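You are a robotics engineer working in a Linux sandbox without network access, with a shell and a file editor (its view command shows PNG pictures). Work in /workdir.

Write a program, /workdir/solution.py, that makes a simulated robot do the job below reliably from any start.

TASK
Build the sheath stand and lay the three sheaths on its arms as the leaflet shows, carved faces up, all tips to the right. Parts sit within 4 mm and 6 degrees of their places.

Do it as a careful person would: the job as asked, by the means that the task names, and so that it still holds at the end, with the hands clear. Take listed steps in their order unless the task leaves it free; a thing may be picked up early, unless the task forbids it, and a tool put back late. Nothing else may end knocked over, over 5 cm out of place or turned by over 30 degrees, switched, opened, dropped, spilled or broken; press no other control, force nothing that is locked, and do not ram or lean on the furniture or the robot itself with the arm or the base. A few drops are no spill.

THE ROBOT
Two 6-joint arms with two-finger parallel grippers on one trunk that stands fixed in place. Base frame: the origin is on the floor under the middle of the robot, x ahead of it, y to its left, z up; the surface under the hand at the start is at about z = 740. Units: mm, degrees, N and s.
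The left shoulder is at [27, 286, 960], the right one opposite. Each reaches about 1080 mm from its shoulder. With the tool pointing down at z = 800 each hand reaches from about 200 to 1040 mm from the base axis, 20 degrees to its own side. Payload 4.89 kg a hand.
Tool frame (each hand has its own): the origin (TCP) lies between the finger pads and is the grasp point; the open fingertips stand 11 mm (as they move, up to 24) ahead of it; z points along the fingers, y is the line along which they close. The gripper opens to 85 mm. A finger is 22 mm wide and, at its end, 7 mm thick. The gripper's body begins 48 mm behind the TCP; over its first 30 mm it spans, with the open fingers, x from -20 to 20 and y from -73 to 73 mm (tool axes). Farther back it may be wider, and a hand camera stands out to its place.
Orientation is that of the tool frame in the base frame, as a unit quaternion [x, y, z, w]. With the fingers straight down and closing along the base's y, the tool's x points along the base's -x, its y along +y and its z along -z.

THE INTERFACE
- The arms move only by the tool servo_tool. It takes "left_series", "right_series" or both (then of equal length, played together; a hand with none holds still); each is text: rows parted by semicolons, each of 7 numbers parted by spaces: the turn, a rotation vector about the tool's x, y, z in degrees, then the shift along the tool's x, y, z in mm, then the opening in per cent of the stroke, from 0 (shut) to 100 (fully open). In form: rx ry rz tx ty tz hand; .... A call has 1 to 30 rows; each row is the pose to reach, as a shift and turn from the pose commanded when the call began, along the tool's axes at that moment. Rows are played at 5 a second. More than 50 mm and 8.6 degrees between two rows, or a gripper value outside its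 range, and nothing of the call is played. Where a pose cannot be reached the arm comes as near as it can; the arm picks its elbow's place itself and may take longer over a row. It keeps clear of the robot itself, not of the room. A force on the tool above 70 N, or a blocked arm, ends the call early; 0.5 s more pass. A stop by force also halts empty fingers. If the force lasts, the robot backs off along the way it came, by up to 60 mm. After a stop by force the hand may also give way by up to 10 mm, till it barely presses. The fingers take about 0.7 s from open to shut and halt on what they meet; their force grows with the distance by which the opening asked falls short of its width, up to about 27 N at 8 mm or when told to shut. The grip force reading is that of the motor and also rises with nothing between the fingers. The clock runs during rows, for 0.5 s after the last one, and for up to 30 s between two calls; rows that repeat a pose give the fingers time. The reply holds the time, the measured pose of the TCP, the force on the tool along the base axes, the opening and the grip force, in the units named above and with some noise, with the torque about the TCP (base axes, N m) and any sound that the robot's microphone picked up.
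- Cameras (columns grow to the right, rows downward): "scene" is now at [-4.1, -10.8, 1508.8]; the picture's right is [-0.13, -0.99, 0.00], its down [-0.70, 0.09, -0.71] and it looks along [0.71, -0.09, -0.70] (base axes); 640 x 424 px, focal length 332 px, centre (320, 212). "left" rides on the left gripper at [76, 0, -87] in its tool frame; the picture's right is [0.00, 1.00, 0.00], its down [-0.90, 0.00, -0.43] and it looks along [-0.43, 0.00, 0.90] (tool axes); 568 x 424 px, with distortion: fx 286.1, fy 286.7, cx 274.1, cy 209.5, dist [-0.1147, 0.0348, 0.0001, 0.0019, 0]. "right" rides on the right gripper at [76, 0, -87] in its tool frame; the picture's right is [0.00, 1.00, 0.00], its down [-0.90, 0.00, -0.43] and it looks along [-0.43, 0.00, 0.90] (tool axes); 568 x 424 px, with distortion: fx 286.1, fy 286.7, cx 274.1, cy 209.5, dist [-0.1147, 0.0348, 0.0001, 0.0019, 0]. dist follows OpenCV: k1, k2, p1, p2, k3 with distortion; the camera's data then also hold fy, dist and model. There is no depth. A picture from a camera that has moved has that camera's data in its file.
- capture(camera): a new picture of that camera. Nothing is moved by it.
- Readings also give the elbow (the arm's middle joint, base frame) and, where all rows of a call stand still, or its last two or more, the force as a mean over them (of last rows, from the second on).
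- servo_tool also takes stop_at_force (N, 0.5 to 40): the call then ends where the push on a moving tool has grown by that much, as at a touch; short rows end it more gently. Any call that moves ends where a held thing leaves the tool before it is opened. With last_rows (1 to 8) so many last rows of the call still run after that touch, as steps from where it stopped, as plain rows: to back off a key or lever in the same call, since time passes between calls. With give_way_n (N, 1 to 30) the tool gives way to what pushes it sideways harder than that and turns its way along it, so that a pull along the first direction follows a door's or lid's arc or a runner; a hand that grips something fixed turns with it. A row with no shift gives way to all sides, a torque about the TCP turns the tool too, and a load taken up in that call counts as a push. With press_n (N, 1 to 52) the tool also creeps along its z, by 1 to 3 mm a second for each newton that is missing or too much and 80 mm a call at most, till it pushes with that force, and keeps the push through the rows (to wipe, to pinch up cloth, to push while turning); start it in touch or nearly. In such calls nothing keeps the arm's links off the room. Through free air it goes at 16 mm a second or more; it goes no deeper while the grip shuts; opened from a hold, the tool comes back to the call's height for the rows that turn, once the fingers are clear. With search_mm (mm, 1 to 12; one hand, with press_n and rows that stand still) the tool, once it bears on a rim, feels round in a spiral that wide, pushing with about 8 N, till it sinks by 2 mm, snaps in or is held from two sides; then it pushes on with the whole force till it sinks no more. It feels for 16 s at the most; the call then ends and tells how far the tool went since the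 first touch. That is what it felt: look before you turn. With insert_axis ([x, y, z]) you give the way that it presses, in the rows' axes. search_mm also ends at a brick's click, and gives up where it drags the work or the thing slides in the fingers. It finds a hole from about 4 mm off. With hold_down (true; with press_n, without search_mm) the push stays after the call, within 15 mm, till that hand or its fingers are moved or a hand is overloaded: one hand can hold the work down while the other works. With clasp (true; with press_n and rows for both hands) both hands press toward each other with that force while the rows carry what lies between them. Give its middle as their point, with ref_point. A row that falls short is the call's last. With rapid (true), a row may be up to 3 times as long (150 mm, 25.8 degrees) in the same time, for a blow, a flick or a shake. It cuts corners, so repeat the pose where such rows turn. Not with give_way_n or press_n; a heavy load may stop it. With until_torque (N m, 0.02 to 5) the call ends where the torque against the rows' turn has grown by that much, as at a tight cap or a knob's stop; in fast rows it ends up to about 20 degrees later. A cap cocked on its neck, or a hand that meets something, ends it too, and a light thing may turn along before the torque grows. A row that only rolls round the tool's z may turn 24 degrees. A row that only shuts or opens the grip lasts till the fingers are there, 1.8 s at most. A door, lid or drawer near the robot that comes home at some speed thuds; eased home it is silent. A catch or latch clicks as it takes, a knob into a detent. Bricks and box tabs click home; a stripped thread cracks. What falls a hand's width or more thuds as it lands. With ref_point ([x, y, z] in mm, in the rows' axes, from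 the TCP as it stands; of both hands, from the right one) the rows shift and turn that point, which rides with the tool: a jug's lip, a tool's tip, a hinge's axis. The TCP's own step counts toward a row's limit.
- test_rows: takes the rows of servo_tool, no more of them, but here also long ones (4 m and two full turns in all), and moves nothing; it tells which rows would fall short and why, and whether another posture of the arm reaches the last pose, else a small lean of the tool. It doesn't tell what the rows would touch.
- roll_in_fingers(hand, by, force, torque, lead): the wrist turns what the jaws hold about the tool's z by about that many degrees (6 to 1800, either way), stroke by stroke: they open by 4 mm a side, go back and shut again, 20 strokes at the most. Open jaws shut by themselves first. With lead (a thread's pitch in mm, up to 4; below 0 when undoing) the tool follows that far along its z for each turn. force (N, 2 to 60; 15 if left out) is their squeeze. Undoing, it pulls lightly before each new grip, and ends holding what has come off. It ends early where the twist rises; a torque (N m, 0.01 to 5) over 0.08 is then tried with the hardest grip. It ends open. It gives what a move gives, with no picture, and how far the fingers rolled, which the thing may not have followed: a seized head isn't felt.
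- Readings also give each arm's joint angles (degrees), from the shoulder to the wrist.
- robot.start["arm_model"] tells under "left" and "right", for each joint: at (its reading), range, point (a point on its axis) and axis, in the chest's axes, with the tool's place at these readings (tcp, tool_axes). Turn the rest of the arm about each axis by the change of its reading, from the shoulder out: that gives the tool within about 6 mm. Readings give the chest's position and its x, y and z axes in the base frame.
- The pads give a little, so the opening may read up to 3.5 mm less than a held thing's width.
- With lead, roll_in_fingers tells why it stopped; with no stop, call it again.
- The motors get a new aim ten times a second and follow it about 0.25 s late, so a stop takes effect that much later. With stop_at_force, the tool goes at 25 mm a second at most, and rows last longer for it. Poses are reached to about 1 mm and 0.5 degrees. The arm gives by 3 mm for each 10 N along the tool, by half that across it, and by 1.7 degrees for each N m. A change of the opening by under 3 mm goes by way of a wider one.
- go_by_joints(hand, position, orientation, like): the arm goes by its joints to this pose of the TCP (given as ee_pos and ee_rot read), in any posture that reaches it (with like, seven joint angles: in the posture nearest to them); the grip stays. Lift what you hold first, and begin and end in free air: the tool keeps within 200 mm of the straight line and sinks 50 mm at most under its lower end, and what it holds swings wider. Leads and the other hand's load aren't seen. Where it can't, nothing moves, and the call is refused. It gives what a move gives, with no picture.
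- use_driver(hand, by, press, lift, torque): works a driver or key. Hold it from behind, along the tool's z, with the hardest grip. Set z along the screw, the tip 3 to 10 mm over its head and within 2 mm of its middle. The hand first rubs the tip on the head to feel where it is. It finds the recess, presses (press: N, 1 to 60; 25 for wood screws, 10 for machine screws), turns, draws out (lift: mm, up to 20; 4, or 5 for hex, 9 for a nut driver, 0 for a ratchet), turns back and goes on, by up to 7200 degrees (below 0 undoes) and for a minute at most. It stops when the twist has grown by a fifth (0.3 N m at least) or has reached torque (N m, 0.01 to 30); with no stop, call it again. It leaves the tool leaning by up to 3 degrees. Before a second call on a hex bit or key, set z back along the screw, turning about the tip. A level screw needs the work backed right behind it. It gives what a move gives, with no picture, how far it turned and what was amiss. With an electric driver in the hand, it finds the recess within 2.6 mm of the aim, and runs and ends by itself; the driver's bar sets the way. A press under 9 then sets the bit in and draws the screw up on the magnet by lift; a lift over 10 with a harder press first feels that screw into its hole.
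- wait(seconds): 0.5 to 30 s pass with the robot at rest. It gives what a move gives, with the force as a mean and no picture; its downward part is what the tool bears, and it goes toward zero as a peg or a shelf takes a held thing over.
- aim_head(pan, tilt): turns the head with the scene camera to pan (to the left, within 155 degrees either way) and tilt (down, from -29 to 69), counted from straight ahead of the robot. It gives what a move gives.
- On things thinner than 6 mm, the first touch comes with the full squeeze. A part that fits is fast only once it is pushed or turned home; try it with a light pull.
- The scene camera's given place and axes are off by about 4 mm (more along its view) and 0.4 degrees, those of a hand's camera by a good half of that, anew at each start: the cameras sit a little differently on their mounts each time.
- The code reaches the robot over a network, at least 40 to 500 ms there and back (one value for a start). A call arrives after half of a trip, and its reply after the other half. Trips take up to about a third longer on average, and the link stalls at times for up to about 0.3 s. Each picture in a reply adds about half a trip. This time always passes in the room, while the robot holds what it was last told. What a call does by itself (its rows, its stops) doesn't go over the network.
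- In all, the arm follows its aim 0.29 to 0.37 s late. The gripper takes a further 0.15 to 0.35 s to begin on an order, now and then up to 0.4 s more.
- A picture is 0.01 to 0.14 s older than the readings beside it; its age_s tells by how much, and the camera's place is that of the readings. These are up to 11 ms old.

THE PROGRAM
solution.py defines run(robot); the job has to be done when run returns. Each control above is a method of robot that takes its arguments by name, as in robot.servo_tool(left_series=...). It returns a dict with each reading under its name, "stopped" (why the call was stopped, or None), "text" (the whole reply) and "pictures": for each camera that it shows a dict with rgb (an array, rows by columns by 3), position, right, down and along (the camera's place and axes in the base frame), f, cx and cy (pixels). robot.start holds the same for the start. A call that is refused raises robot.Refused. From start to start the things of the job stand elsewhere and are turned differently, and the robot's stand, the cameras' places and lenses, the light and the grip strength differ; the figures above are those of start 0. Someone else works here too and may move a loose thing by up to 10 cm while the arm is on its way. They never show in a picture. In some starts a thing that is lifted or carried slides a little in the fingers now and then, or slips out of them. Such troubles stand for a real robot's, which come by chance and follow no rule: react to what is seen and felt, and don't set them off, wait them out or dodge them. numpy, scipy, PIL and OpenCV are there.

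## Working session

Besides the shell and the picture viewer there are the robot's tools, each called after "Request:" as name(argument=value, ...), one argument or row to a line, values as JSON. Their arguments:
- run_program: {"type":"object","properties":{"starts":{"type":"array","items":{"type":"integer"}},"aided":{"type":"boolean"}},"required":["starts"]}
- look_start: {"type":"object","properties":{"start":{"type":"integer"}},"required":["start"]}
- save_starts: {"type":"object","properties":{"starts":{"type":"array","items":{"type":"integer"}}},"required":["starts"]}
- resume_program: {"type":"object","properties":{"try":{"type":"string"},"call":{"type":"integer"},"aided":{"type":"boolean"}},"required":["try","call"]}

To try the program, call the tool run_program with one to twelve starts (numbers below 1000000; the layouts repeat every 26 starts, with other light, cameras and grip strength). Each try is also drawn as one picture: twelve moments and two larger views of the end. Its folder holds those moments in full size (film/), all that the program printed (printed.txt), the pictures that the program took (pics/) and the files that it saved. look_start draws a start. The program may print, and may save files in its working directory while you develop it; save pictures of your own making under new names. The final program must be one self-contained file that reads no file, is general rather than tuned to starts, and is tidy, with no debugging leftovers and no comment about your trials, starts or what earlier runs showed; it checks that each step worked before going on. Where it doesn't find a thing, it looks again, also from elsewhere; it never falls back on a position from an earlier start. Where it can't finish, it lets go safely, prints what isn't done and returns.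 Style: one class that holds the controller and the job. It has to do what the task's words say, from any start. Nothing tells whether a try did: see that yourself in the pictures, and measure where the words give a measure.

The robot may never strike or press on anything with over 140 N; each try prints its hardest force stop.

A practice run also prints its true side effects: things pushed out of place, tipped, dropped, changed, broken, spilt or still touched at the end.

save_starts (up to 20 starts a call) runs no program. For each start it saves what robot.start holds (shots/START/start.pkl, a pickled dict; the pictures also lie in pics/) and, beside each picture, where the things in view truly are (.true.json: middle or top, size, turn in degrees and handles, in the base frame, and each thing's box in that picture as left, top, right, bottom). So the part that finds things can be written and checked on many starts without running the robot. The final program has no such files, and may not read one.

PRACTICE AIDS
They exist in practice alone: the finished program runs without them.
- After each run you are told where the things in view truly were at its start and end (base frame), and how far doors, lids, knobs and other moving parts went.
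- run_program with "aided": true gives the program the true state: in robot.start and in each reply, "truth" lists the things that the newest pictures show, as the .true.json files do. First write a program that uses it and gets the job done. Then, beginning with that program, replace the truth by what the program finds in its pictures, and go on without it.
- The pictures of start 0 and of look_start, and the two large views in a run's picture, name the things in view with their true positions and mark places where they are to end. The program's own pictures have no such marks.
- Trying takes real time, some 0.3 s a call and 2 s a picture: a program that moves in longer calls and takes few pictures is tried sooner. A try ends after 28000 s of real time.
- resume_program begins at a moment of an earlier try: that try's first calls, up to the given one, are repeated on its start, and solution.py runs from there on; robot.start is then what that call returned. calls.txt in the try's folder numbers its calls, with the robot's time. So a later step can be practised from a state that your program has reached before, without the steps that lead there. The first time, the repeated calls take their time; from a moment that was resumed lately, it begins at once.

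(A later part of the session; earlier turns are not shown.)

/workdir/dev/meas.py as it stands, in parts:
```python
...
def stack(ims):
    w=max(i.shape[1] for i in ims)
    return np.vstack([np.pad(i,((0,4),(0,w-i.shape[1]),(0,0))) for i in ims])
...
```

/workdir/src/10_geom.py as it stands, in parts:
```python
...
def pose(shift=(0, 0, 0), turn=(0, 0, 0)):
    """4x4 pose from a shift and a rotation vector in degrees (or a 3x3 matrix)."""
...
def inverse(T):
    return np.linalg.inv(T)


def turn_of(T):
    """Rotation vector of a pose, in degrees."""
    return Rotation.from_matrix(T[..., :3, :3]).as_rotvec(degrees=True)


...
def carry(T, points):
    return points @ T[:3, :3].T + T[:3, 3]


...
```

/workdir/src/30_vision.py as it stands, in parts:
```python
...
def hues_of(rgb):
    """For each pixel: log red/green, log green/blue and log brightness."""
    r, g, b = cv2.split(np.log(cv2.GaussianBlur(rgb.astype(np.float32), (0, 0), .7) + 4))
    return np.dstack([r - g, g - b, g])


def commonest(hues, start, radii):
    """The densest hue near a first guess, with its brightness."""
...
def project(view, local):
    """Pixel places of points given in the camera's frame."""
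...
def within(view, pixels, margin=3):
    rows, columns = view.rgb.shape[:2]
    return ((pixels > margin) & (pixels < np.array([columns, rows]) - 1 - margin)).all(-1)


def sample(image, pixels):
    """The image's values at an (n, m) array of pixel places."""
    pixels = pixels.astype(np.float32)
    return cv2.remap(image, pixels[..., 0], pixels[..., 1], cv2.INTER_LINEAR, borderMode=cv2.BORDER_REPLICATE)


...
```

```bash
cd /workdir && cat dev/load.py dev/lib0.py dev/sheet.py tab.py; python3 tab.py
```

```text
import os;os.environ['OPENBLAS_NUM_THREADS']='1'
import glob,pickle,json,sys,time
for f in sorted(glob.glob('/workdir/src/*.py')): exec(compile(open(f).read(),f,'exec'))
np.set_printoptions(precision=2,suppress=True,linewidth=200)
import numpy as np, cv2, pickle
from scipy.spatial.transform import Rotation as Rot

def unit(v):
    v=np.asarray(v,float); return v/np.linalg.norm(v)
def pose(R,p):
    T=np.eye(4); T[:3,:3]=R; T[:3,3]=p; return T
def inv(T):
    return pose(T[:3,:3].T,-T[:3,:3].T@T[:3,3])
def rv(v): return Rot.from_rotvec(np.asarray(v,float),degrees=True).as_matrix()
DOWN=np.diag([-1.,1,-1])
def down(yaw=0,pitch=0):
    return rv([0,0,yaw])@rv([0,-pitch,0])@DOWN
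class Bot:
    def __init__(s,robot):
        s.r=robot; s.last=robot.start
        s.cmd={h:s.meas(h) for h in('left','right')}
        s.open={h:min(100,s.last[h+'_grip_width']/.85) for h in s.cmd}
        s.log=[]
    def meas(s,h):
        return pose(Rot.from_quat(s.last[h+'_ee_rot']).as_matrix(),s.last[h+'_ee_pos'])
    def rows(s,h,poses,op):
        out=[]
        for T in poses:
            D=inv(s.cmd[h])@T
            out.append(' '.join(f'{x:.3f}' for x in [*Rot.from_matrix(D[:3,:3]).as_rotvec(degrees=True),*D[:3,3],op]))
        return ';'.join(out)
    def line(s,A,B,mm=40,deg=8):
        w=Rot.from_matrix(A[:3,:3].T@B[:3,:3]).as_rotvec(degrees=True)
        d=B[:3,3]-A[:3,3]
        n=max(1,int(np.ceil(max(np.linalg.norm(d)/mm,np.linalg.norm(w)/deg))))
        return [pose(A[:3,:3]@rv(w*i/n),A[:3,3]+d*i/n) for i in range(1,n+1)]
    def move(s,h,T,op=None,mm=40,deg=8,hold=1,**kw):
        if op is not None: s.open[h]=op
        P=s.line(s.cmd[h],T,mm,deg)+[T]*hold
        while P:
            c,P=P[:30],P[30:]
            s.last=s.r.servo_tool(**{h+'_series':s.rows(h,c,s.open[h])},**kw)
            s.cmd[h]=c[-1]
            if s.last['stopped']:
                print('STOP',s.last['stopped']); s.cmd[h]=s.meas(h); return False
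        e=inv(T)@s.meas(h)
        err=np.linalg.norm(e[:3,3]); 
        if err>3:
            print('short',h,T[:3,3].round(),round(err,1),[l for l in s.last['text'].split('\n') if 'reach' in l]); s.cmd[h]=s.meas(h)
        return True
    def cap(s,cam,name):
        r=s.r.capture(camera=cam)
        s.log.append((name,r['pictures'][cam],r.get('truth'),{k:v for k,v in r.items() if k not in('pictures','truth')}))
        pickle.dump(s.log,open('log.pkl','wb'))
        return r
    def look(s,h,target,dist,R,name):
        al=R@unit([-.431,0,.9024])
        cam=np.asarray(target,float)-al*dist
        s.move(h,pose(R,cam-R@[76,0,-87]))
        return s.cap(h,name)
def dd(a): return np.array([np.cos(np.radians(a)),np.sin(np.radians(a)),0])
ZZ=np.array([0,0,1.])
def frame(z,y):
    z=unit(z); y=unit(np.asarray(y,float)-z*np.dot(y,z)); return np.column_stack([np.cross(y,z),y,z])
def thing(tr,name): return [t for t in tr if name in t['name']]
def rep(b,h,tag=''):
    r=b.last; print(tag,r['t'],r[h+'_ee_pos'],'F',r[h+'_contact_force'],'M',r[h+'_wrist_torque'],'w',r[h+'_grip_width'],r[h+'_gripper_force'],r['stopped'],[l for l in r['text'].split('\n') if not any(k in l for k in('left_','right_','chest','head pan','joints allow','t: '))])
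def wait(b,h,tag='',s=0.6):
    b.last=b.r.wait(seconds=s); rep(b,h,tag)
import cv2,numpy as np,pickle,glob,sys
L=pickle.load(open(sorted(glob.glob('runs/*/log.pkl'))[-1],'rb'))
idx=[int(a) for a in sys.argv[1:]] or range(len(L))
ims=[cv2.putText(np.ascontiguousarray(cv2.resize(L[i][1]['rgb'][:,:,::-1],(568,424))),f'{i} {L[i][0]}',(5,15),0,.5,(0,255,0)) for i in idx]
while len(ims)%3: ims.append(ims[0]*0)
cv2.imwrite('v/a.png',np.vstack([np.hstack(ims[i:i+3]) for i in range(0,len(ims),3)]))
import json,glob,pickle
for s in range(26):
    T={}
    for f in glob.glob(f'shots/{s}/pics/*.true.json'):
        for t in json.load(open(f))['things']:
            T[(t['name'],tuple(t['centre']))]=t
    d=pickle.load(open(f'shots/{s}/start.pkl','rb'))
    print('==',s,len(T),d['left_ee_pos'],d['right_ee_pos'],d['head pan, tilt'],d['chest position'], d['pictures']['scene']['f'],d['pictures']['left']['f'])
    by={}
    for (n,c),t in sorted(T.items()):
        by.setdefault(n,[]).append(f"({c[0]:.0f},{c[1]:.0f},{c[2]:.0f} y{t['yaw']:.0f} t{t['tilt']})")
    print('  '+' | '.join(n.replace('stand ','').replace(' finished sheath','')+' '+''.join(v) for n,v in by.items()))
    if s==0: 
        ks=set()
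    for t in T.values(): ks.add((t['name'],tuple(t['size']),tuple(sorted(t))))
print(ks)
== 0 15 [535.4, 166.3, 1080.4] [672.7, -332.4, 1067.4] [-7.5, 44.5] [-0.1, -0.0, 960.0] 332.1 286.1
  brass finial (809,48,755 y-145 t0)(935,63,755 y-99 t0) | dark (869,-586,750 y-124 t0) | pale (780,-400,750 y-180 t0) | red (791,-324,750 y173 t0) | arm (608,-156,751 y-1 t0)(641,38,751 y104 t0)(669,-41,751 y-102 t0)(697,-104,751 y-92 t0)(701,-175,751 y-115 t0)(825,-208,751 y94 t0) | base (908,-77,754 y-174 t0) | rail (878,278,753 y-179 t0) | upright (742,125,750 y98 t90)(759,205,750 y79 t90)
== 1 15 [655.8, 185.8, 1018.4] [551.4, -305.2, 1044.3] [-3.2, 41.4] [0.0, 0.0, 960.0] 290.6 286.1
  brass finial (961,274,755 y60 t0)(1093,303,755 y-48 t0) | dark (949,-505,750 y-170 t0) | pale (861,-406,750 y176 t0) | red (845,-325,750 y-174 t0) | arm (707,-64,751 y6 t0)(749,-257,751 y-99 t0)(789,-130,751 y-151 t0)(789,17,751 y145 t0)(794,-205,751 y-77 t0)(795,-56,751 y-96 t0) | base (988,-81,754 y-71 t0) | rail (859,356,753 y-59 t0) | upright (824,121,750 y103 t90)(845,205,750 y82 t90)
== 2 15 [533.4, 172.9, 1061.0] [662.2, -282.5, 1019.5] [5.9, 43.4] [0.1, -0.0, 960.0] 324.3 286.1
  brass finial (940,220,755 y13 t0)(1004,246,755 y167 t0) | dark (951,-389,750 y-3 t0) | pale (855,-316,750 y180 t0) | red (761,-226,750 y-176 t0) | arm (646,144,751 y-73 t0)(712,9,751 y-69 t0)(720,-156,751 y63 t0)(745,-85,751 y-79 t0)(759,74,751 y-105 t0)(760,131,751 y-100 t0) | base (896,-27,754 y-93 t0) | rail (720,494,753 y-37 t0) | upright (739,219,750 y97 t90)(755,344,750 y100 t90)
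== 3 15 [520.9, 207.3, 989.9] [624.3, -244.2, 1021.2] [-0.7, 42.2] [0.0, 0.0, 960.0] 245.5 286.1
  brass finial (819,50,755 y14 t0)(949,280,755 y29 t0) | dark (816,-432,750 y-78 t0) | pale (795,-242,750 y180 t0) | red (862,-166,750 y178 t0) | arm (646,112,751 y173 t0)(676,9,751 y-157 t0)(756,102,751 y-87 t0)(758,-71,751 y80 t0)(788,176,751 y30 t0)(860,-98,751 y-98 t0) | base (948,76,754 y-99 t0) | rail (801,508,753 y164 t0) | upright (764,363,750 y80 t90)(798,278,750 y97 t90)
== 4 15 [612.9, 112.4, 1003.1] [663.7, -425.6, 986.1] [-4.3, 43.3] [0.1, -0.1, 960.0] 289.4 286.1
  brass finial (1012,-93,755 y66 t0)(1032,182,755 y-61 t0) | dark (943,-572,750 y-150 t0) | pale (930,-410,750 y178 t0) | red (813,-335,750 y179 t0) | arm (702,-90,751 y101 t0)(706,-30,751 y-109 t0)(712,35,751 y120 t0)(741,-177,751 y-66 t0)(764,-245,751 y-120 t0)(795,-91,751 y5 t0) | base (905,-100,754 y-90 t0) | rail (757,320,753 y-178 t0) | upright (793,119,750 y92 t90)(810,209,750 y81 t90)
== 5 15 [558.3, 394.1, 1027.1] [599.7, -235.8, 1064.5] [4.2, 44.2] [-0.1, 0.1, 959.9] 326.8 286.1
  brass finial (999,359,755 y-11 t0)(1004,466,755 y78 t0) | dark (786,-345,750 y-155 t0) | pale (733,-206,750 y-171 t0) | red (740,-111,750 y177 t0) | arm (649,38,751 y-89 t0)(657,220,751 y-87 t0)(668,128,751 y-91 t0)(689,74,751 y-86 t0)(704,-27,751 y-124 t0)(707,155,751 y-89 t0) | base (865,119,754 y-104 t0) | rail (733,504,753 y31 t0) | upright (734,391,750 y81 t90)(806,311,750 y94 t90)
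== 6 15 [579.8, 256.4, 995.6] [698.9, -261.8, 1016.5] [7.1, 41.2] [0.0, -0.2, 959.7] 248.0 286.1
  brass finial (652,256,755 y63 t0)(1107,405,755 y-154 t0) | dark (863,-357,750 y-174 t0) | pale (831,-237,750 y-161 t0) | red (861,-97,750 y9 t0) | arm (693,59,751 y-83 t0)(709,92,751 y-88 t0)(714,159,751 y-90 t0)(802,18,751 y-114 t0)(830,121,751 y-123 t0)(843,226,751 y-80 t0) | base (1006,106,754 y84 t0) | rail (833,576,753 y-14 t0) | upright (829,301,750 y95 t90)(871,427,750 y81 t90)
== 7 15 [519.3, 211.5, 1081.3] [526.2, -193.5, 1034.8] [0.5, 43.7] [0.1, 0.1, 960.0] 329.4 286.1
  brass finial (874,314,755 y10 t0)(1009,402,755 y-162 t0) | dark (762,-322,750 y-24 t0) | pale (810,-202,750 y-180 t0) | red (874,-124,750 y-179 t0) | arm (661,183,751 y-92 t0)(663,-60,751 y144 t0)(664,109,751 y-131 t0)(693,31,751 y-93 t0)(740,246,751 y-93 t0)(775,177,751 y3 t0) | base (893,19,754 y171 t0) | rail (778,572,753 y-137 t0) | upright (711,330,750 y97 t90)(790,411,750 y84 t90)
== 8 15 [656.1, 359.5, 1011.2] [679.1, -223.7, 1005.7] [1.0, 43.6] [-0.2, 0.0, 960.0] 268.8 286.1
  brass finial (979,254,755 y-101 t0)(1048,325,755 y-82 t0) | dark (865,-430,750 y-120 t0) | pale (875,-213,750 y168 t0) | red (762,-113,750 y-1 t0) | arm (651,109,751 y-83 t0)(653,21,751 y-79 t0)(665,189,751 y-86 t0)(681,-49,751 y-116 t0)(701,78,751 y-92 t0)(787,-45,751 y-103 t0) | base (897,120,754 y-2 t0) | rail (709,491,753 y-11 t0) | upright (741,389,750 y84 t90)(748,268,750 y102 t90)
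== 9 15 [614.5, 277.2, 992.4] [526.3, -192.5, 1091.0] [-2.3, 43.4] [-0.0, 0.0, 960.0] 242.8 286.1
  brass finial (895,184,755 y-163 t0)(911,255,755 y163 t0) | dark (897,-415,750 y10 t0) | pale (829,-299,750 y-171 t0) | red (822,-211,750 y3 t0) | arm (660,-130,751 y-85 t0)(662,-66,751 y-80 t0)(689,137,751 y-83 t0)(693,78,751 y-112 t0)(707,24,751 y-104 t0)(732,-24,751 y-101 t0) | base (919,-8,754 y119 t0) | rail (773,410,753 y-154 t0) | upright (738,213,750 y109 t90)(745,305,750 y82 t90)
== 10 15 [575.5, 374.8, 1054.8] [602.4, -209.2, 994.6] [3.6, 36.3] [0.0, -0.2, 960.0] 322.1 286.1
  brass finial (630,537,755 y-168 t0)(842,536,755 y120 t0) | dark (812,-390,750 y-152 t0) | pale (745,-237,750 y-5 t0) | red (754,-124,750 y-170 t0) | arm (648,171,751 y-77 t0)(665,75,751 y80 t0)(670,121,751 y-94 t0)(692,-27,751 y-108 t0)(695,33,751 y-85 t0)(708,225,751 y-108 t0) | base (911,94,754 y55 t0) | rail (845,271,753 y179 t0) | upright (743,415,750 y85 t90)(762,328,750 y99 t90)
== 11 15 [526.7, 277.1, 1052.9] [649.7, -221.5, 985.7] [-0.5, 43.4] [-0.1, -0.1, 959.8] 287.0 286.1
  brass finial (677,397,755 y-88 t0)(976,270,755 y76 t0) | dark (833,-405,750 y-162 t0) | pale (746,-275,750 y-175 t0) | red (800,-183,750 y-177 t0) | arm (640,-162,751 y-6 t0)(656,11,751 y-89 t0)(664,-22,751 y-86 t0)(666,73,751 y-88 t0)(675,-93,751 y-173 t0)(690,135,751 y-42 t0) | base (891,20,754 y-41 t0) | rail (870,492,753 y-113 t0) | upright (745,218,750 y99 t90)(763,296,750 y81 t90)
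== 12 15 [628.6, 331.8, 1041.9] [594.1, -196.1, 998.1] [-2.1, 44.6] [0.1, -0.0, 960.0] 260.2 286.1
  brass finial (742,482,755 y-113 t0)(960,367,755 y27 t0) | dark (884,-458,750 y-35 t0) | pale (763,-273,750 y-180 t0) | red (895,-201,750 y179 t0) | arm (624,128,751 y-80 t0)(631,7,751 y164 t0)(727,-52,751 y-107 t0)(735,-169,751 y174 t0)(752,136,751 y-85 t0)(769,8,751 y-121 t0) | base (930,26,754 y104 t0) | rail (745,402,753 y5 t0) | upright (721,219,750 y93 t90)(745,322,750 y92 t90)
== 13 15 [608.3, 288.9, 1017.8] [602.2, -205.6, 1019.3] [4.7, 44.4] [0.1, 0.1, 959.9] 284.9 286.1
  brass finial (662,119,755 y-76 t0)(931,182,755 y61 t0) | dark (885,-395,750 y172 t0) | pale (874,-302,750 y-5 t0) | red (807,-212,750 y-176 t0) | arm (613,-82,751 y-167 t0)(656,24,751 y-102 t0)(678,73,751 y-79 t0)(704,-25,751 y101 t0)(708,-96,751 y-84 t0)(732,135,751 y119 t0) | base (896,-19,754 y-104 t0) | rail (731,480,753 y-23 t0) | upright (770,214,750 y93 t90)(836,335,750 y97 t90)
== 14 15 [593.0, 284.4, 1065.5] [602.6, -329.8, 1087.7] [0.9, 43.9] [-0.1, -0.1, 960.1] 293.3 286.1
  brass finial (918,399,755 y94 t0)(985,318,755 y149 t0) | dark (814,-444,750 y-167 t0) | pale (871,-319,750 y7 t0) | red (781,-215,750 y-176 t0) | arm (656,44,751 y-143 t0)(666,118,751 y-88 t0)(679,-26,751 y-89 t0)(719,-79,751 y-50 t0)(749,52,751 y79 t0)(830,-154,751 y-78 t0) | base (886,7,754 y-93 t0) | rail (704,465,753 y-27 t0) | upright (753,336,750 y92 t90)(779,228,750 y96 t90)
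== 15 15 [514.7, 222.2, 1032.6] [521.4, -205.7, 1034.2] [6.5, 45.5] [0.0, -0.1, 960.0] 304.8 286.1
  brass finial (940,276,755 y-24 t0)(951,223,755 y111 t0) | dark (739,-377,750 y-174 t0) | pale (780,-300,750 y-180 t0) | red (792,-239,750 y-180 t0) | arm (660,16,751 y-88 t0)(660,59,751 y-87 t0)(691,116,751 y-117 t0)(727,-14,751 y-89 t0)(740,-54,751 y-98 t0)(777,-156,751 y2 t0) | base (876,0,754 y-91 t0) | rail (758,519,753 y26 t0) | upright (714,335,750 y74 t90)(785,217,750 y106 t90)
== 16 15 [676.6, 299.6, 1034.9] [539.3, -153.2, 997.6] [-4.1, 41.0] [-0.1, 0.1, 960.1] 300.5 286.1
  brass finial (778,-70,755 y-26 t0)(982,345,755 y65 t0) | dark (818,-347,750 y-5 t0) | pale (719,-255,750 y174 t0) | red (773,-180,750 y-179 t0) | arm (636,160,751 y44 t0)(647,-113,751 y-117 t0)(663,31,751 y-93 t0)(709,-96,751 y-2 t0)(730,79,751 y-76 t0)(819,94,751 y165 t0) | base (940,48,754 y83 t0) | rail (879,548,753 y-150 t0) | upright (741,280,750 y99 t90)(769,392,750 y90 t90)
== 17 15 [538.5, 155.5, 1069.2] [678.5, -402.2, 1074.0] [-11.2, 46.9] [-0.0, -0.1, 959.9] 277.3 286.1
  brass finial (664,372,755 y-162 t0)(837,348,755 y128 t0) | dark (801,-535,750 y-4 t0) | pale (750,-417,750 y-174 t0) | red (774,-324,750 y179 t0) | arm (646,-136,751 y-84 t0)(651,12,751 y79 t0)(661,-198,751 y-90 t0)(668,-250,751 y-90 t0)(680,-83,751 y-83 t0)(685,-39,751 y-87 t0) | base (868,-108,754 y-85 t0) | rail (839,286,753 y-5 t0) | upright (766,192,750 y89 t90)(811,93,750 y89 t90)
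== 18 15 [668.0, 368.0, 1057.0] [520.6, -207.8, 1092.2] [4.3, 44.7] [-0.1, 0.0, 960.0] 266.0 286.1
  brass finial (584,60,755 y-152 t0)(766,130,755 y-79 t0) | dark (788,-399,750 y-11 t0) | pale (780,-300,750 y-180 t0) | red (776,-228,750 y-175 t0) | arm (665,105,751 y99 t0)(682,31,751 y-91 t0)(687,62,751 y-91 t0)(718,-52,751 y-104 t0)(739,-7,751 y-90 t0)(776,-133,751 y121 t0) | base (916,39,754 y-83 t0) | rail (791,493,753 y16 t0) | upright (751,232,750 y97 t90)(754,350,750 y80 t90)
== 19 15 [612.3, 122.1, 1053.7] [623.0, -333.2, 991.7] [-4.4, 44.0] [0.1, -0.1, 959.9] 272.7 286.1
  brass finial (873,210,755 y175 t0)(989,118,755 y-54 t0) | dark (890,-517,750 y9 t0) | pale (891,-414,750 y175 t0) | red (774,-312,750 y-174 t0) | arm (629,-239,751 y-114 t0)(642,-56,751 y-74 t0)(649,12,751 y-123 t0)(656,-135,751 y-97 t0)(700,-213,751 y169 t0)(756,-99,751 y3 t0) | base (883,-107,754 y-80 t0) | rail (785,367,753 y12 t0) | upright (719,229,750 y82 t90)(828,93,750 y98 t90)
== 20 15 [552.8, 364.9, 1015.7] [563.9, -207.7, 1015.9] [5.0, 40.6] [0.0, 0.1, 960.1] 290.5 286.1
  brass finial (975,443,755 y-55 t0)(992,280,755 y172 t0) | dark (887,-271,750 y178 t0) | pale (905,-200,750 y-179 t0) | red (853,-108,750 y-176 t0) | arm (649,44,751 y17 t0)(694,168,751 y-111 t0)(718,240,751 y-120 t0)(732,-29,751 y-87 t0)(797,47,751 y-61 t0)(818,136,751 y-18 t0) | base (951,98,754 y-76 t0) | rail (771,522,753 y3 t0) | upright (764,326,750 y96 t90)(802,446,750 y88 t90)
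== 21 15 [674.4, 293.6, 1053.2] [564.1, -247.9, 1005.9] [3.0, 43.6] [0.0, 0.3, 959.8] 298.7 286.1
  brass finial (869,431,755 y-84 t0)(893,369,755 y4 t0) | dark (856,-389,750 y131 t0) | pale (731,-208,750 y172 t0) | red (779,-120,750 y-178 t0) | arm (653,208,751 y-78 t0)(656,6,751 y-111 t0)(670,62,751 y-95 t0)(690,-50,751 y80 t0)(702,160,751 y-98 t0)(723,118,751 y-97 t0) | base (909,68,754 y58 t0) | rail (722,534,753 y138 t0) | upright (727,294,750 y88 t90)(727,393,750 y81 t90)
== 22 15 [618.6, 332.8, 1068.2] [570.3, -240.8, 987.1] [-3.9, 43.9] [0.1, -0.0, 960.2] 244.6 286.1
  brass finial (708,108,755 y-178 t0)(971,155,755 y169 t0) | dark (942,-390,750 y-174 t0) | pale (798,-304,750 y178 t0) | red (863,-220,750 y9 t0) | arm (636,169,751 y-131 t0)(653,-186,751 y131 t0)(656,-73,751 y80 t0)(682,54,751 y-96 t0)(685,-21,751 y-94 t0)(687,19,751 y-87 t0) | base (894,-1,754 y155 t0) | rail (932,417,753 y-128 t0) | upright (730,322,750 y86 t90)(826,201,750 y83 t90)
== 23 15 [551.6, 267.1, 1086.8] [567.4, -246.8, 997.1] [3.9, 46.3] [0.0, 0.1, 959.9] 281.0 286.1
  brass finial (912,265,755 y128 t0)(961,-69,755 y-8 t0) | dark (787,-452,750 y4 t0) | pale (846,-356,750 y6 t0) | red (867,-227,750 y-168 t0) | arm (644,138,751 y-86 t0)(660,-30,751 y-80 t0)(662,41,751 y-77 t0)(670,-129,751 y-104 t0)(677,95,751 y-89 t0)(680,-75,751 y-98 t0) | base (833,2,754 y-81 t0) | rail (818,465,753 y-35 t0) | upright (722,209,750 y87 t90)(734,333,750 y76 t90)
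== 24 15 [584.7, 361.0, 1086.9] [547.5, -120.2, 1057.5] [3.0, 46.4] [-0.0, 0.1, 960.0] 324.4 286.1
  brass finial (880,269,755 y-65 t0)(959,208,755 y58 t0) | dark (741,-390,750 y143 t0) | pale (893,-233,750 y173 t0) | red (746,-121,750 y-177 t0) | arm (654,-27,751 y-88 t0)(657,73,751 y-97 t0)(666,17,751 y-98 t0)(669,242,751 y-42 t0)(676,153,751 y-95 t0)(680,122,751 y-88 t0) | base (842,79,754 y-83 t0) | rail (890,550,753 y7 t0) | upright (717,326,750 y94 t90)(745,405,750 y82 t90)
== 25 15 [537.0, 310.6, 1027.9] [719.2, -341.6, 993.1] [3.1, 44.5] [-0.0, 0.1, 960.2] 246.8 286.1
  brass finial (1001,182,755 y54 t0)(1009,50,755 y105 t0) | dark (871,-435,750 y-77 t0) | pale (797,-212,750 y174 t0) | red (883,-108,750 y-177 t0) | arm (690,-82,751 y88 t0)(697,68,751 y-93 t0)(701,-40,751 y-102 t0)(704,121,751 y-94 t0)(713,172,751 y110 t0)(741,21,751 y-110 t0) | base (891,63,754 y-90 t0) | rail (1056,412,753 y-20 t0) | upright (816,358,750 y85 t90)(837,253,750 y95 t90)
{('brass finial', (22.0, 22.0, 29.0), ('centre', 'foot_top_z', 'name', 'size', 'tilt', 'yaw')), ('stand upright', (20.0, 54.0, 226.0), ('box', 'centre', 'foot_top_z', 'name', 'size', 'tilt', 'yaw')), ('stand arm', (10.0, 86.0, 23.0), ('box', 'centre', 'foot_top_z', 'name', 'size', 'tilt', 'yaw')), ('dark finished sheath', (290.0, 44.0, 20.0), ('centre', 'foot_top_z', 'name', 'size', 'tilt', 'yaw')), ('brass finial', (22.0, 22.0, 29.0), ('box', 'centre', 'foot_top_z', 'name', 'size', 'tilt', 'yaw')), ('stand rail', (220.0, 12.0, 26.0), ('box', 'centre', 'foot_top_z', 'name', 'size', 'tilt', 'yaw')), ('dark finished sheath', (290.0, 44.0, 20.0), ('box', 'centre', 'foot_top_z', 'name', 'size', 'tilt', 'yaw')), ('red finished sheath', (265.0, 44.0, 20.0), ('centre', 'foot_top_z', 'name', 'size', 'tilt', 'yaw')), ('pale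 finished sheath', (240.0, 44.0, 20.0), ('centre', 'foot_top_z', 'name', 'size', 'tilt', 'yaw')), ('stand base', (250.0, 140.0, 28.0), ('box', 'centre', 'foot_top_z', 'name', 'size', 'tilt', 'yaw')), ('stand arm', (10.0, 86.0, 23.0), ('centre', 'foot_top_z', 'name', 'size', 'tilt', 'yaw')), ('red finished sheath', (265.0, 44.0, 20.0), ('box', 'centre', 'foot_top_z', 'name', 'size', 'tilt', 'yaw')), ('pale finished sheath', (240.0, 44.0, 20.0), ('box', 'centre', 'foot_top_z', 'name', 'size', 'tilt', 'yaw'))}
```

View /workdir/start0/pics/000_scene.png

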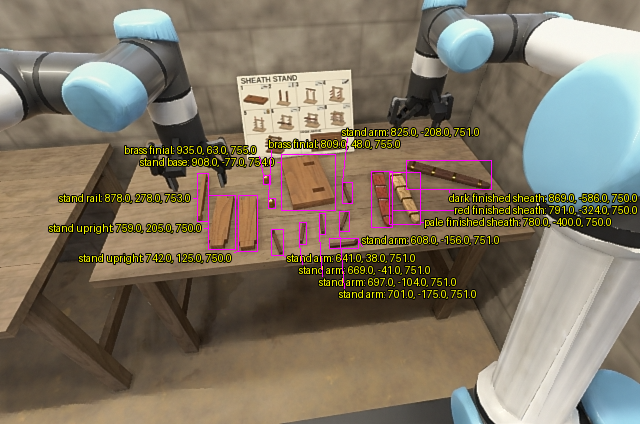

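```bash
cd /workdir && cat dev/e1.py dev/t.py; ls runs/007_start0 runs/007_start0/pics; ls v
```

```text
def run(robot):
    b=Bot(robot)
    def both(L,R):
        P={h:b.line(b.cmd[h],T,45,8.3) for h,T in(('left',L),('right',R))}
        n=max(map(len,P.values()))+1
        P={h:p+[p[-1]]*(n-len(p)) for h,p in P.items()}
        for i in range(0,n,30):
            b.last=robot.servo_tool(**{h+'_series':b.rows(h,P[h][i:i+30],100) for h in P})
            for h in P: b.cmd[h]=P[h][i:i+30][-1]
        if b.last['stopped'] or 'short' in b.last['text']: print(b.last['text'])
        for h in P: b.cmd[h]=b.meas(h)
    def view(cam,yaw,pitch):
        R=down(yaw,pitch);return pose(R,np.array(cam)-R@[76,0,-87])
    def sym(cam,yaw,pitch):
        both(view(cam,yaw,pitch),view(np.array(cam)*[1,-1,1],-yaw,pitch)); b.cap('left','s');b.cap('right','s')
    sym([640,330,1200],0,-2)
    sym([720,260,1150],0,14)
    sym([800,450,1080],-75,12)
    both(view([760,120,1050],60,-5),view([600,-450,1200],0,0));b.cap('left','s')
    both(view([600,450,1200],0,0),view([760,-120,1050],-60,-5));b.cap('right','s')
    b.cap('scene','s')
    if robot.start['truth'][0]['centre'][0]==908:
        T=pose(down(0,20),[800,-100,900])
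        for k in range(5):
            b.cmd['right']=b.meas('right'); b.move('right',T); rep(b,'right','corr');print(b.last['right_ee_rot'])
            wait(b,'right','w');print(b.last['right_ee_rot'])
        for k in range(4):
            b.last=robot.servo_tool(right_series='0 0 0 0 0.3 0 100');rep(b,'right','step')
        for k in range(4):
            b.last=robot.servo_tool(right_series='0 0 0 0 -0.3 0 100');rep(b,'right','step')
exec(open('dev/load.py').read())
q=np.array([[10,30,80,120,70,50.],[-20,50,40,200,120,-100]])
for h in HANDS: print(joints(h,posture(h,q)[0]))
L=[l[1] for l in pickle.load(open('runs/006_start23/log.pkl','rb'))]
def mk(c):
    R=np.column_stack([c['right'],c['down'],c['along']]);u,_,v=np.linalg.svd(R)
    return Record(rgb=c['rgb'],T=pose(c['position'],u@v),fx=c['f'],fy=c.get('fy',c['f']),cx=c['cx'],cy=c['cy'],dist=c.get('dist',[0]*5))
out=[]
def ov(v,B):
    m=outline_mask(v,B);im=np.clip(v.rgb[:,:,::-1]*1.4,0,255).astype('u1');im[cv2.morphologyEx(m,cv2.MORPH_GRADIENT,np.ones((2,2),'u1'))>0]=(0,255,0);return cv2.resize(im,(568,424))
for i,w in((3,0),(10,39.5)):
    v=mk(L[i]);out.append(ov(v,placed(v.T@inverse(CAMERA),hand_boxes(w))))
for i,y,w in((0,0,85),(4,90,26)):
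    v=mk(L[i]);out.append(ov(v,np.concatenate([placed(v.T@inverse(CAMERA),hand_boxes(85)),limb('right',facing(-EZ,heading(90+y),(559,-130.7,949.7)),w)])))
d=pickle.load(open('shots/3/start.pkl','rb'));v=mk(d['pictures']['scene'])
out.append(ov(v,np.concatenate([limb(h,facing(-EZ,EY,d[h+'_ee_pos']),85) for h in HANDS])))
v=mk(pickle.load(open('runs/007_start0/log.pkl','rb'))[3][1]);H=hues_of(v.rgb);t=commonest(H.reshape(-1,3)[::9],np.median(H[:240].reshape(-1,3),0),(.1,.06,.04,.03));M=materials(H,t)
C=dict(table=(90,90,90),oak=(0,128,255),rosewood=(160,0,160),red=(0,0,255),pale=(255,200,100),brass=(0,255,255),paper=(255,255,255))
out.append(np.clip(sum(M[k][...,None]*np.array(c) for k,c in C.items()),0,255).astype('u1'))
cv2.imwrite('v/a.png',np.vstack([np.hstack(out[:3]),np.hstack(out[3:])]))
runs/007_start0:
calls.txt
film
film.png
log.pkl
pics
printed.txt
solution.py

runs/007_start0/pics:
000_left.json
000_left.png
000_right.json
000_right.png
000_scene.json
000_scene.png
002_left.json
002_left.png
003_right.json
003_right.png
005_left.json
005_left.png
006_right.json
006_right.png
009_left.json
009_left.png
010_right.json
010_right.png
012_left.json
012_left.png
015_right.json
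015_right.png
016_scene.json
016_scene.png
a.png
b.png
```

```bash
cd /workdir && cat > dev/t.py <<'E'
exec(open('dev/load.py').read())
np.set_printoptions(precision=4)
for s in (0,1,2,3,7,12):
    d=pickle.load(open(f'shots/{s}/start.pkl','rb'))
    for h in HANDS:
        c=d['pictures'][h]
        T=pose(d[h+'_ee_pos'],Rotation.from_quat(d[h+'_ee_rot']).as_matrix())
        C=pose(c['position'],np.column_stack([c['right'],c['down'],c['along']]))
        D=inverse(CAMERA)@inverse(T)@C
        print(s,h,D[:3,3],turn_of(D),c['fx'] if 'fx' in c else '',c['f'],c['fy'],c['cx'],c['cy'],c['dist'])
print({k:v for k,v in c.items() if k!='rgb'}); print(d.keys()); print(d['left_ee_rot'])
L=pickle.load(open('runs/007_start0/log.pkl','rb'))
print({k:v for k,v in L[4][1].items() if k!='rgb'}); print(L[4][3]); print(len(L[4][2]),L[4][2][0])
E
python3 dev/t.py; cat runs/007_start0/printed.txt | head -40; cat runs/007_start0/calls.txt | cut -c1-200 | head -20
```

```text
0 left [ 0.5522 -0.2187  0.228 ] [ 0.0001 -0.0712 -0.0491]  286.1 286.7 274.1 209.5 [-0.1147  0.0348  0.0001  0.0019  0.    ]
0 right [-0.3     0.2276  0.2195] [ 0.0052 -0.0135 -0.1541]  286.1 286.7 274.1 209.5 [-0.1147  0.0348  0.0001  0.0019  0.    ]
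1 left [ 0.6    -0.0822  0.404 ] [-0.0256  0.0111  0.0325]  286.1 286.7 274.1 209.5 [-0.1147  0.0348  0.0001  0.0019  0.    ]
1 right [-0.6    -0.1333  0.0471] [-0.0333  0.033   0.0524]  286.1 286.7 274.1 209.5 [-0.1147  0.0348  0.0001  0.0019  0.    ]
2 left [ 0.1    -0.3138 -0.0391] [ 0.0128 -0.0337  0.0137]  286.1 286.7 274.1 209.5 [-0.1147  0.0348  0.0001  0.0019  0.    ]
2 right [0.    0.365 0.396] [ 0.018  -0.0406 -0.0092]  286.1 286.7 274.1 209.5 [-0.1147  0.0348  0.0001  0.0019  0.    ]
3 left [-0.5     0.5886  0.3919] [-0.0308 -0.0329 -0.0403]  286.1 286.7 274.1 209.5 [-0.1147  0.0348  0.0001  0.0019  0.    ]
3 right [0.5    0.2788 0.5764] [-0.0076 -0.0134  0.0056]  286.1 286.7 274.1 209.5 [-0.1147  0.0348  0.0001  0.0019  0.    ]
7 left [-0.3     0.2276  0.2195] [ 0.1308  0.0363 -0.0153]  286.1 286.7 274.1 209.5 [-0.1147  0.0348  0.0001  0.0019  0.    ]
7 right [0.4    0.2316 0.4431] [ 0.1076  0.0403 -0.0301]  286.1 286.7 274.1 209.5 [-0.1147  0.0348  0.0001  0.0019  0.    ]
12 left [-0.2    -0.1333  0.0471] [ 0.036  -0.0567  0.0114]  286.1 286.7 274.1 209.5 [-0.1147  0.0348  0.0001  0.0019  0.    ]
12 right [-0.2     0.3259  0.7098] [ 0.0564 -0.0362  0.0246]  286.1 286.7 274.1 209.5 [-0.1147  0.0348  0.0001  0.0019  0.    ]
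{'position': array([ 518.7, -196.3, 1084.6]), 'right': array([ 0.0007,  1.    , -0.0004]), 'down': array([ 0.9028, -0.0004,  0.4301]), 'along': array([ 0.4301, -0.0006, -0.9028]), 'f': 286.1, 'cx': 274.1, 'cy': 209.5, 'fy': 286.7, 'dist': array([-0.1147,  0.0348,  0.0001,  0.0019,  0.    ]), 'model': 'radial', 'age_s': 0.035}
dict_keys(['stopped', 'text', 't', 'left_ee_pos', 'left_ee_rot', 'left_contact_force', 'left_wrist_torque', 'left_grip_width', 'left_gripper_force', 'left_joint angles', 'left_elbow', 'right_ee_pos', 'right_ee_rot', 'right_contact_force', 'right_wrist_torque', 'right_grip_width', 'right_gripper_force', 'right_joint angles', 'right_elbow', 'chest position', 'chest axes', 'head pan, tilt', 'pictures', 'arm_model'])
[0.0, 1.0, 0.0, 0.0]
{'position': array([ 798.8,  451.7, 1080.9]), 'right': array([0.9648, 0.2628, 0.0002]), 'down': array([ 0.2078, -0.7634,  0.6117]), 'along': array([ 0.1609, -0.5901, -0.7911]), 'f': 286.1, 'cx': 274.1, 'cy': 209.5, 'fy': 286.7, 'dist': array([-0.1147,  0.0348,  0.0001,  0.0019,  0.    ]), 'model': 'radial', 'age_s': 0.034}
{'stopped': None, 'text': 'taken', 'taken': ''}
15 {'name': 'stand base', 'centre': [908.0, -77.0, 754.0], 'size': [250.0, 140.0, 28.0], 'yaw': -174.0, 'tilt': 0, 'foot_top_z': [740.0, 768.0]}
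corr 18.7 [800.5, -97.8, 900.9] F [0.5, -0.4, -0.4] M [-0.02, 0.01, -0.02] w 85.2 0.0 None []
[0.001, 0.984, 0.002, 0.175]
w 19.9 [800.5, -97.9, 901.0] F [0.2, -1.4, 0.7] M [0.0, 0.0, -0.03] w 85.2 0.1 None []
[0.002, 0.984, 0.002, 0.175]
corr 21.1 [800.3, -99.9, 900.0] F [-0.4, -0.2, -0.3] M [0.0, 0.03, 0.04] w 85.2 0.0 None []
[-0.003, 0.985, -0.002, 0.175]
w 22.3 [800.3, -99.8, 900.0] F [0.2, 0.3, 0.2] M [-0.02, -0.01, -0.02] w 85.2 0.1 None []
[-0.003, 0.985, -0.001, 0.175]
corr 23.6 [800.3, -99.8, 900.0] F [0.9, 0.2, -0.2] M [0.03, -0.03, 0.02] w 85.2 0.0 None []
[0.001, 0.985, -0.003, 0.175]
w 24.8 [800.3, -99.8, 900.1] F [-1.0, 0.0, 0.0] M [0.02, 0.04, 0.03] w 85.2 0.1 None []
[0.001, 0.985, -0.002, 0.175]
corr 26.0 [799.2, -100.4, 899.4] F [-0.5, -0.3, 0.1] M [0.03, 0.04, 0.01] w 85.2 0.1 None []
[0.002, 0.985, 0.003, 0.171]
w 27.3 [799.2, -100.3, 899.4] F [0.1, 0.1, 0.0] M [0.01, 0.0, -0.01] w 85.2 0.1 None []
[0.002, 0.985, 0.003, 0.171]
corr 28.5 [800.0, -99.4, 900.1] F [-0.1, 0.2, 0.5] M [0.03, -0.01, -0.01] w 85.2 0.1 None []
[-0.003, 0.985, -0.002, 0.174]
w 29.7 [800.0, -99.6, 900.2] F [-0.5, 0.1, 0.8] M [-0.03, 0.01, -0.01] w 85.2 0.1 None []
[-0.003, 0.985, -0.001, 0.174]
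step 30.7 [800.0, -99.6, 900.2] F [0.0, 0.6, 0.7] M [-0.01, 0.01, 0.01] w 85.2 0.1 None []
step 31.7 [799.3, -99.5, 900.0] F [-0.7, -0.6, 0.2] M [0.01, -0.01, -0.03] w 85.2 0.1 None []
step 32.8 [799.3, -98.4, 900.1] F [0.3, -0.1, 0.1] M [0.03, 0.01, 0.02] w 85.2 0.1 None []
step 33.8 [799.3, -98.5, 900.1] F [0.3, 0.1, 0.0] M [0.0, 0.03, 0.01] w 85.2 0.0 None []
step 34.8 [799.1, -98.6, 899.3] F [-0.2, 0.1, -0.2] M [0.03, -0.02, 0.03] w 85.2 0.1 None []
step 35.8 [800.3, -99.7, 900.4] F [-0.5, -0.1, -0.2] M [-0.03, 0.0, -0.01] w 85.2 0.0 None []
step 36.8 [800.3, -99.5, 900.2] F [0.1, 0.3, -0.2] M [0.02, 0.02, 0.04] w 85.2 0.0 None []
step 37.8 [799.7, -100.3, 900.0] F [-0.3, 0.5, -0.3] M [-0.02, 0.0, 0.02] w 85.2 0.1 None []
1 2.2 s servo_tool
2 2.3 s capture
3 2.5 s capture
4 4.2 s servo_tool
5 4.4 s capture
6 4.6 s capture
7 7.7 s servo_tool
8 7.8 s capture
9 8.0 s capture
10 12.5 s servo_tool
11 12.7 s capture
12 15.4 s servo_tool
13 15.5 s capture
14 15.8 s capture
15 18.7 s servo_tool
16 19.9 s wait
17 21.1 s servo_tool
18 22.3 s wait
19 23.6 s servo_tool
20 24.8 s wait
```

```bash
cd /workdir && cat > dev/t.py <<'E'
exec(open('dev/load.py').read())
np.set_printoptions(precision=3)
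def mk(c):
    R=np.column_stack([c['right'],c['down'],c['along']]);u,_,v=np.linalg.svd(R)
    return Record(rgb=c['rgb'],T=pose(c['position'],u@v),fx=c['f'],fy=c.get('fy',c['f']),cx=c['cx'],cy=c['cy'],dist=c.get('dist',[0]*5))
g=np.stack(np.meshgrid(np.arange(690,1060,6.),np.arange(-580,580,6.),[TABLE],indexing='ij'),-1)[:,:,0]
for f in sorted(glob.glob('runs/00[4567]*/log.pkl')):
    L=pickle.load(open(f,'rb'));print(f)
    for l in L[:14]:
        c=l[1]
        if 'dist' not in c: continue
        v=mk(c);H=hues_of(v.rgb);loc=carry(inverse(v.T),g);px=project(v,loc);ok=within(v,px)&(loc[...,2]>30)
        if ok.sum()<50: continue
        h=sample(H,px)[ok];t=commonest(h,np.median(h,0),(.1,.06,.04,.03))
        print('  ',l[0],c['position'],ok.sum(),t,v.rgb.mean().round(1))
E
python3 dev/t.py
```

```text
runs/004_start2/log.pkl
   leaf [830.5 -29.8 982.9] 667 [0.166 0.236 4.597] 109.1
   base [ 793.9 -196.6  965.6] 4677 [0.166 0.23  4.642] 83.5
   arm [ 644.6 -323.9  901.1] 3939 [0.167 0.223 4.691] 84.4
   arm [ 681.7 -387.9  901.3] 3011 [0.165 0.222 4.53 ] 72.7
   red [ 662.4 -394.5  944.8] 5116 [0.166 0.23  4.65 ] 82.3
   up [586.1 225.3 903.4] 3393 [0.243 0.27  4.886] 106.0
   up [746.3 224.6 903.9] 4328 [0.243 0.274 4.894] 104.2
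   up [719.6 333.6 913.5] 5525 [0.244 0.266 4.861] 100.2
runs/005_start2/log.pkl
   base [ 769.8  -54.5 1046.8] 7188 [0.159 0.23  4.827] 97.9
   mortise [ 772.   -55.5 1041.8] 7068 [0.16  0.23  4.819] 97.4
   mortise [805.6 -91.2 897.2] 3000 [0.165 0.236 4.88 ] 104.7
   mortise [ 890.4 -159.8  919.8] 4283 [0.158 0.228 4.861] 91.9
   plate [672.8 -27.  882.3] 5326 [0.154 0.224 4.873] 93.6
   arm [ 706.  -157.   906.7] 1880 [0.163 0.224 4.859] 105.1
   arm [ 670.2 -258.3  861.3] 8369 [0.162 0.228 4.828] 86.8
   arm [ 714.4 -170.6  908.2] 1676 [0.163 0.207 4.619] 85.5
   red [ 762. -248.  968.] 3196 [0.164 0.215 4.71 ] 86.2
   red [ 761.9 -381.2  875.8] 9048 [0.136 0.2   5.028] 94.3
   pale [ 855.4 -337.6  967.6] 3751 [0.164 0.221 4.764] 93.7
   dark [ 952.3 -411.8  986.4] 4052 [0.163 0.225 4.704] 87.1
   dark [ 951.7 -574.5  900.4] 11328 [0.147 0.215 4.949] 93.9
   tenon [520.5 210.1 852. ] 7185 [0.23  0.271 4.991] 95.6
runs/006_start23/log.pkl
   side [ 461.5  259.6 1114.7] 5744 [0.159 0.182 5.097] 120.9
   front [ 461.6  259.7 1114.9] 5747 [0.159 0.179 5.046] 114.8
   front0 [ 461.6  259.7 1114.8] 5747 [0.159 0.179 5.06 ] 116.4
   own0 [ 558.6 -206.8 1036.1] 5037 [0.135 0.153 5.178] 122.8
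   front30 [ 461.6  259.7 1114.8] 5747 [0.159 0.179 5.042] 114.2
   front62 [ 461.6  259.7 1114.8] 5747 [0.159 0.179 5.08 ] 118.8
   leaf [777.  -29.1 972.2] 2714 [0.139 0.174 5.081] 143.2
   leaf [ 906.8 -157.4  882.3] 963 [0.145 0.182 4.983] 137.5
   leaf [904.3 -29.8 883.3] 994 [0.142 0.184 4.946] 136.3
   in [ 804.6 -109.8  858. ] 2401 [0.151 0.168 5.021] 123.2
   lift [ 803.  -109.3  897.8] 3404 [0.141 0.17  5.048] 112.8
   turn [772.4 -98.9 858.1] 2455 [0.142 0.166 4.966] 112.5
   turn [788.  -96.6 857.7] 2425 [0.145 0.167 4.963] 114.4
runs/007_start0/log.pkl
   s [ 641.7  331.  1198.8] 8167 [0.173 0.231 5.049] 126.3
   s [ 638.9 -329.5 1200.1] 8473 [0.215 0.249 5.029] 125.4
   s [ 719.3  257.4 1148.7] 6935 [0.174 0.235 5.007] 118.1
   s [ 720.  -258.7 1148.4] 7216 [0.22  0.256 4.866] 112.1
   s [ 798.8  451.7 1080.9] 10901 [0.176 0.235 5.013] 120.3
   s [ 801.1 -453.9 1080.4] 10895 [0.21  0.24  5.094] 127.6
   s [ 759.8  121.5 1049.6] 6252 [0.172 0.228 5.028] 128.0
   s [ 759.7 -121.6 1048.8] 6308 [0.221 0.253 4.884] 113.0
runs/007_start1/log.pkl
   s [ 641.4  332.6 1200.2] 8139 [0.168 0.205 4.889] 109.5
   s [ 640.7 -329.7 1199.2] 8487 [0.207 0.233 4.902] 116.3
   s [ 719.   258.5 1151.5] 6965 [0.167 0.206 4.885] 103.9
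   s [ 721.3 -259.8 1149.7] 7224 [0.21  0.233 4.926] 126.2
   s [ 799.4  449.7 1076.8] 10877 [0.172 0.206 4.872] 108.3
   s [ 797.9 -450.7 1078.8] 10852 [0.195 0.226 5.01 ] 123.4
   s [ 759.4  120.5 1051.5] 6293 [0.165 0.201 4.905] 117.2
   s [ 760.2 -119.5 1048. ] 6330 [0.21  0.232 4.843] 113.3
runs/007_start10/log.pkl
   s [ 640.6  330.  1200.2] 8150 [0.182 0.218 4.971] 127.0
   s [ 641.4 -329.9 1201.1] 8501 [0.211 0.233 4.885] 110.0
   s [ 720.9  257.4 1148.4] 6973 [0.181 0.215 4.961] 126.6
   s [ 716.1 -258.5 1150.3] 7344 [0.212 0.231 4.879] 108.7
   s [ 800.9  453.6 1082.6] 10928 [0.194 0.223 4.908] 122.0
   s [ 801.7 -452.3 1077.3] 10877 [0.208 0.235 4.902] 111.7
   s [ 760.7  120.2 1048.8] 6263 [0.179 0.212 4.957] 120.0
   s [ 760.1 -119.3 1048.8] 6342 [0.213 0.23  4.809] 108.9
runs/007_start12/log.pkl
   s [ 640.8  329.1 1200.3] 8130 [0.135 0.206 4.872] 105.9
   s [ 642.5 -333.9 1200.6] 8439 [0.159 0.21  4.802] 100.6
   s [ 716.9  263.7 1152.9] 7062 [0.138 0.211 4.789] 98.7
   s [ 721.1 -254.1 1147.5] 7228 [0.166 0.217 4.612] 90.0
   s [ 802.   445.8 1076.9] 10812 [0.139 0.206 4.803] 97.6
   s [ 797.9 -451.6 1081.5] 10894 [0.15  0.206 4.828] 92.6
   s [ 759.5  119.6 1049.4] 6247 [0.138 0.206 4.788] 101.8
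   s [ 762.6 -122.5 1048.8] 6303 [0.168 0.215 4.66 ] 93.5
runs/007_start25/log.pkl
   s [ 641.2  331.  1198.5] 8105 [0.165 0.22  4.899] 119.9
   s [ 640.2 -329.1 1198.8] 8461 [0.16 0.22 4.83] 104.3
   s [ 719.9  260.9 1150.6] 7039 [0.164 0.22  4.937] 125.4
   s [ 720.6 -261.2 1149.8] 7254 [0.16 0.22 4.67] 93.3
   s [ 799.   448.9 1081. ] 10891 [0.166 0.222 4.734] 109.6
   s [ 799.2 -450.6 1079.9] 10882 [0.157 0.22  4.912] 112.1
   s [ 759.3  120.2 1051.3] 6300 [0.162 0.217 4.88 ] 116.2
   s [ 760.5 -119.  1047.7] 6312 [0.163 0.224 4.61 ] 87.3
runs/007_start6/log.pkl
   s [ 640.5  329.9 1199.6] 8107 [0.195 0.252 4.762] 96.3
   s [ 640.  -329.5 1198.6] 8442 [0.223 0.287 4.7  ] 95.6
   s [ 720.9  258.3 1151.2] 7032 [0.195 0.252 4.79 ] 99.6
   s [ 720.2 -259.  1150.5] 7297 [0.225 0.29  4.613] 89.7
   s [ 799.1  450.9 1078.5] 10891 [0.193 0.248 4.711] 96.0
   s [ 801.2 -450.7 1081.1] 10890 [0.217 0.282 4.829] 100.9
   s [ 759.9  119.1 1049.8] 6274 [0.192 0.247 4.775] 99.0
   s [ 761.2 -119.4 1050.7] 6363 [0.227 0.29  4.603] 87.9
```

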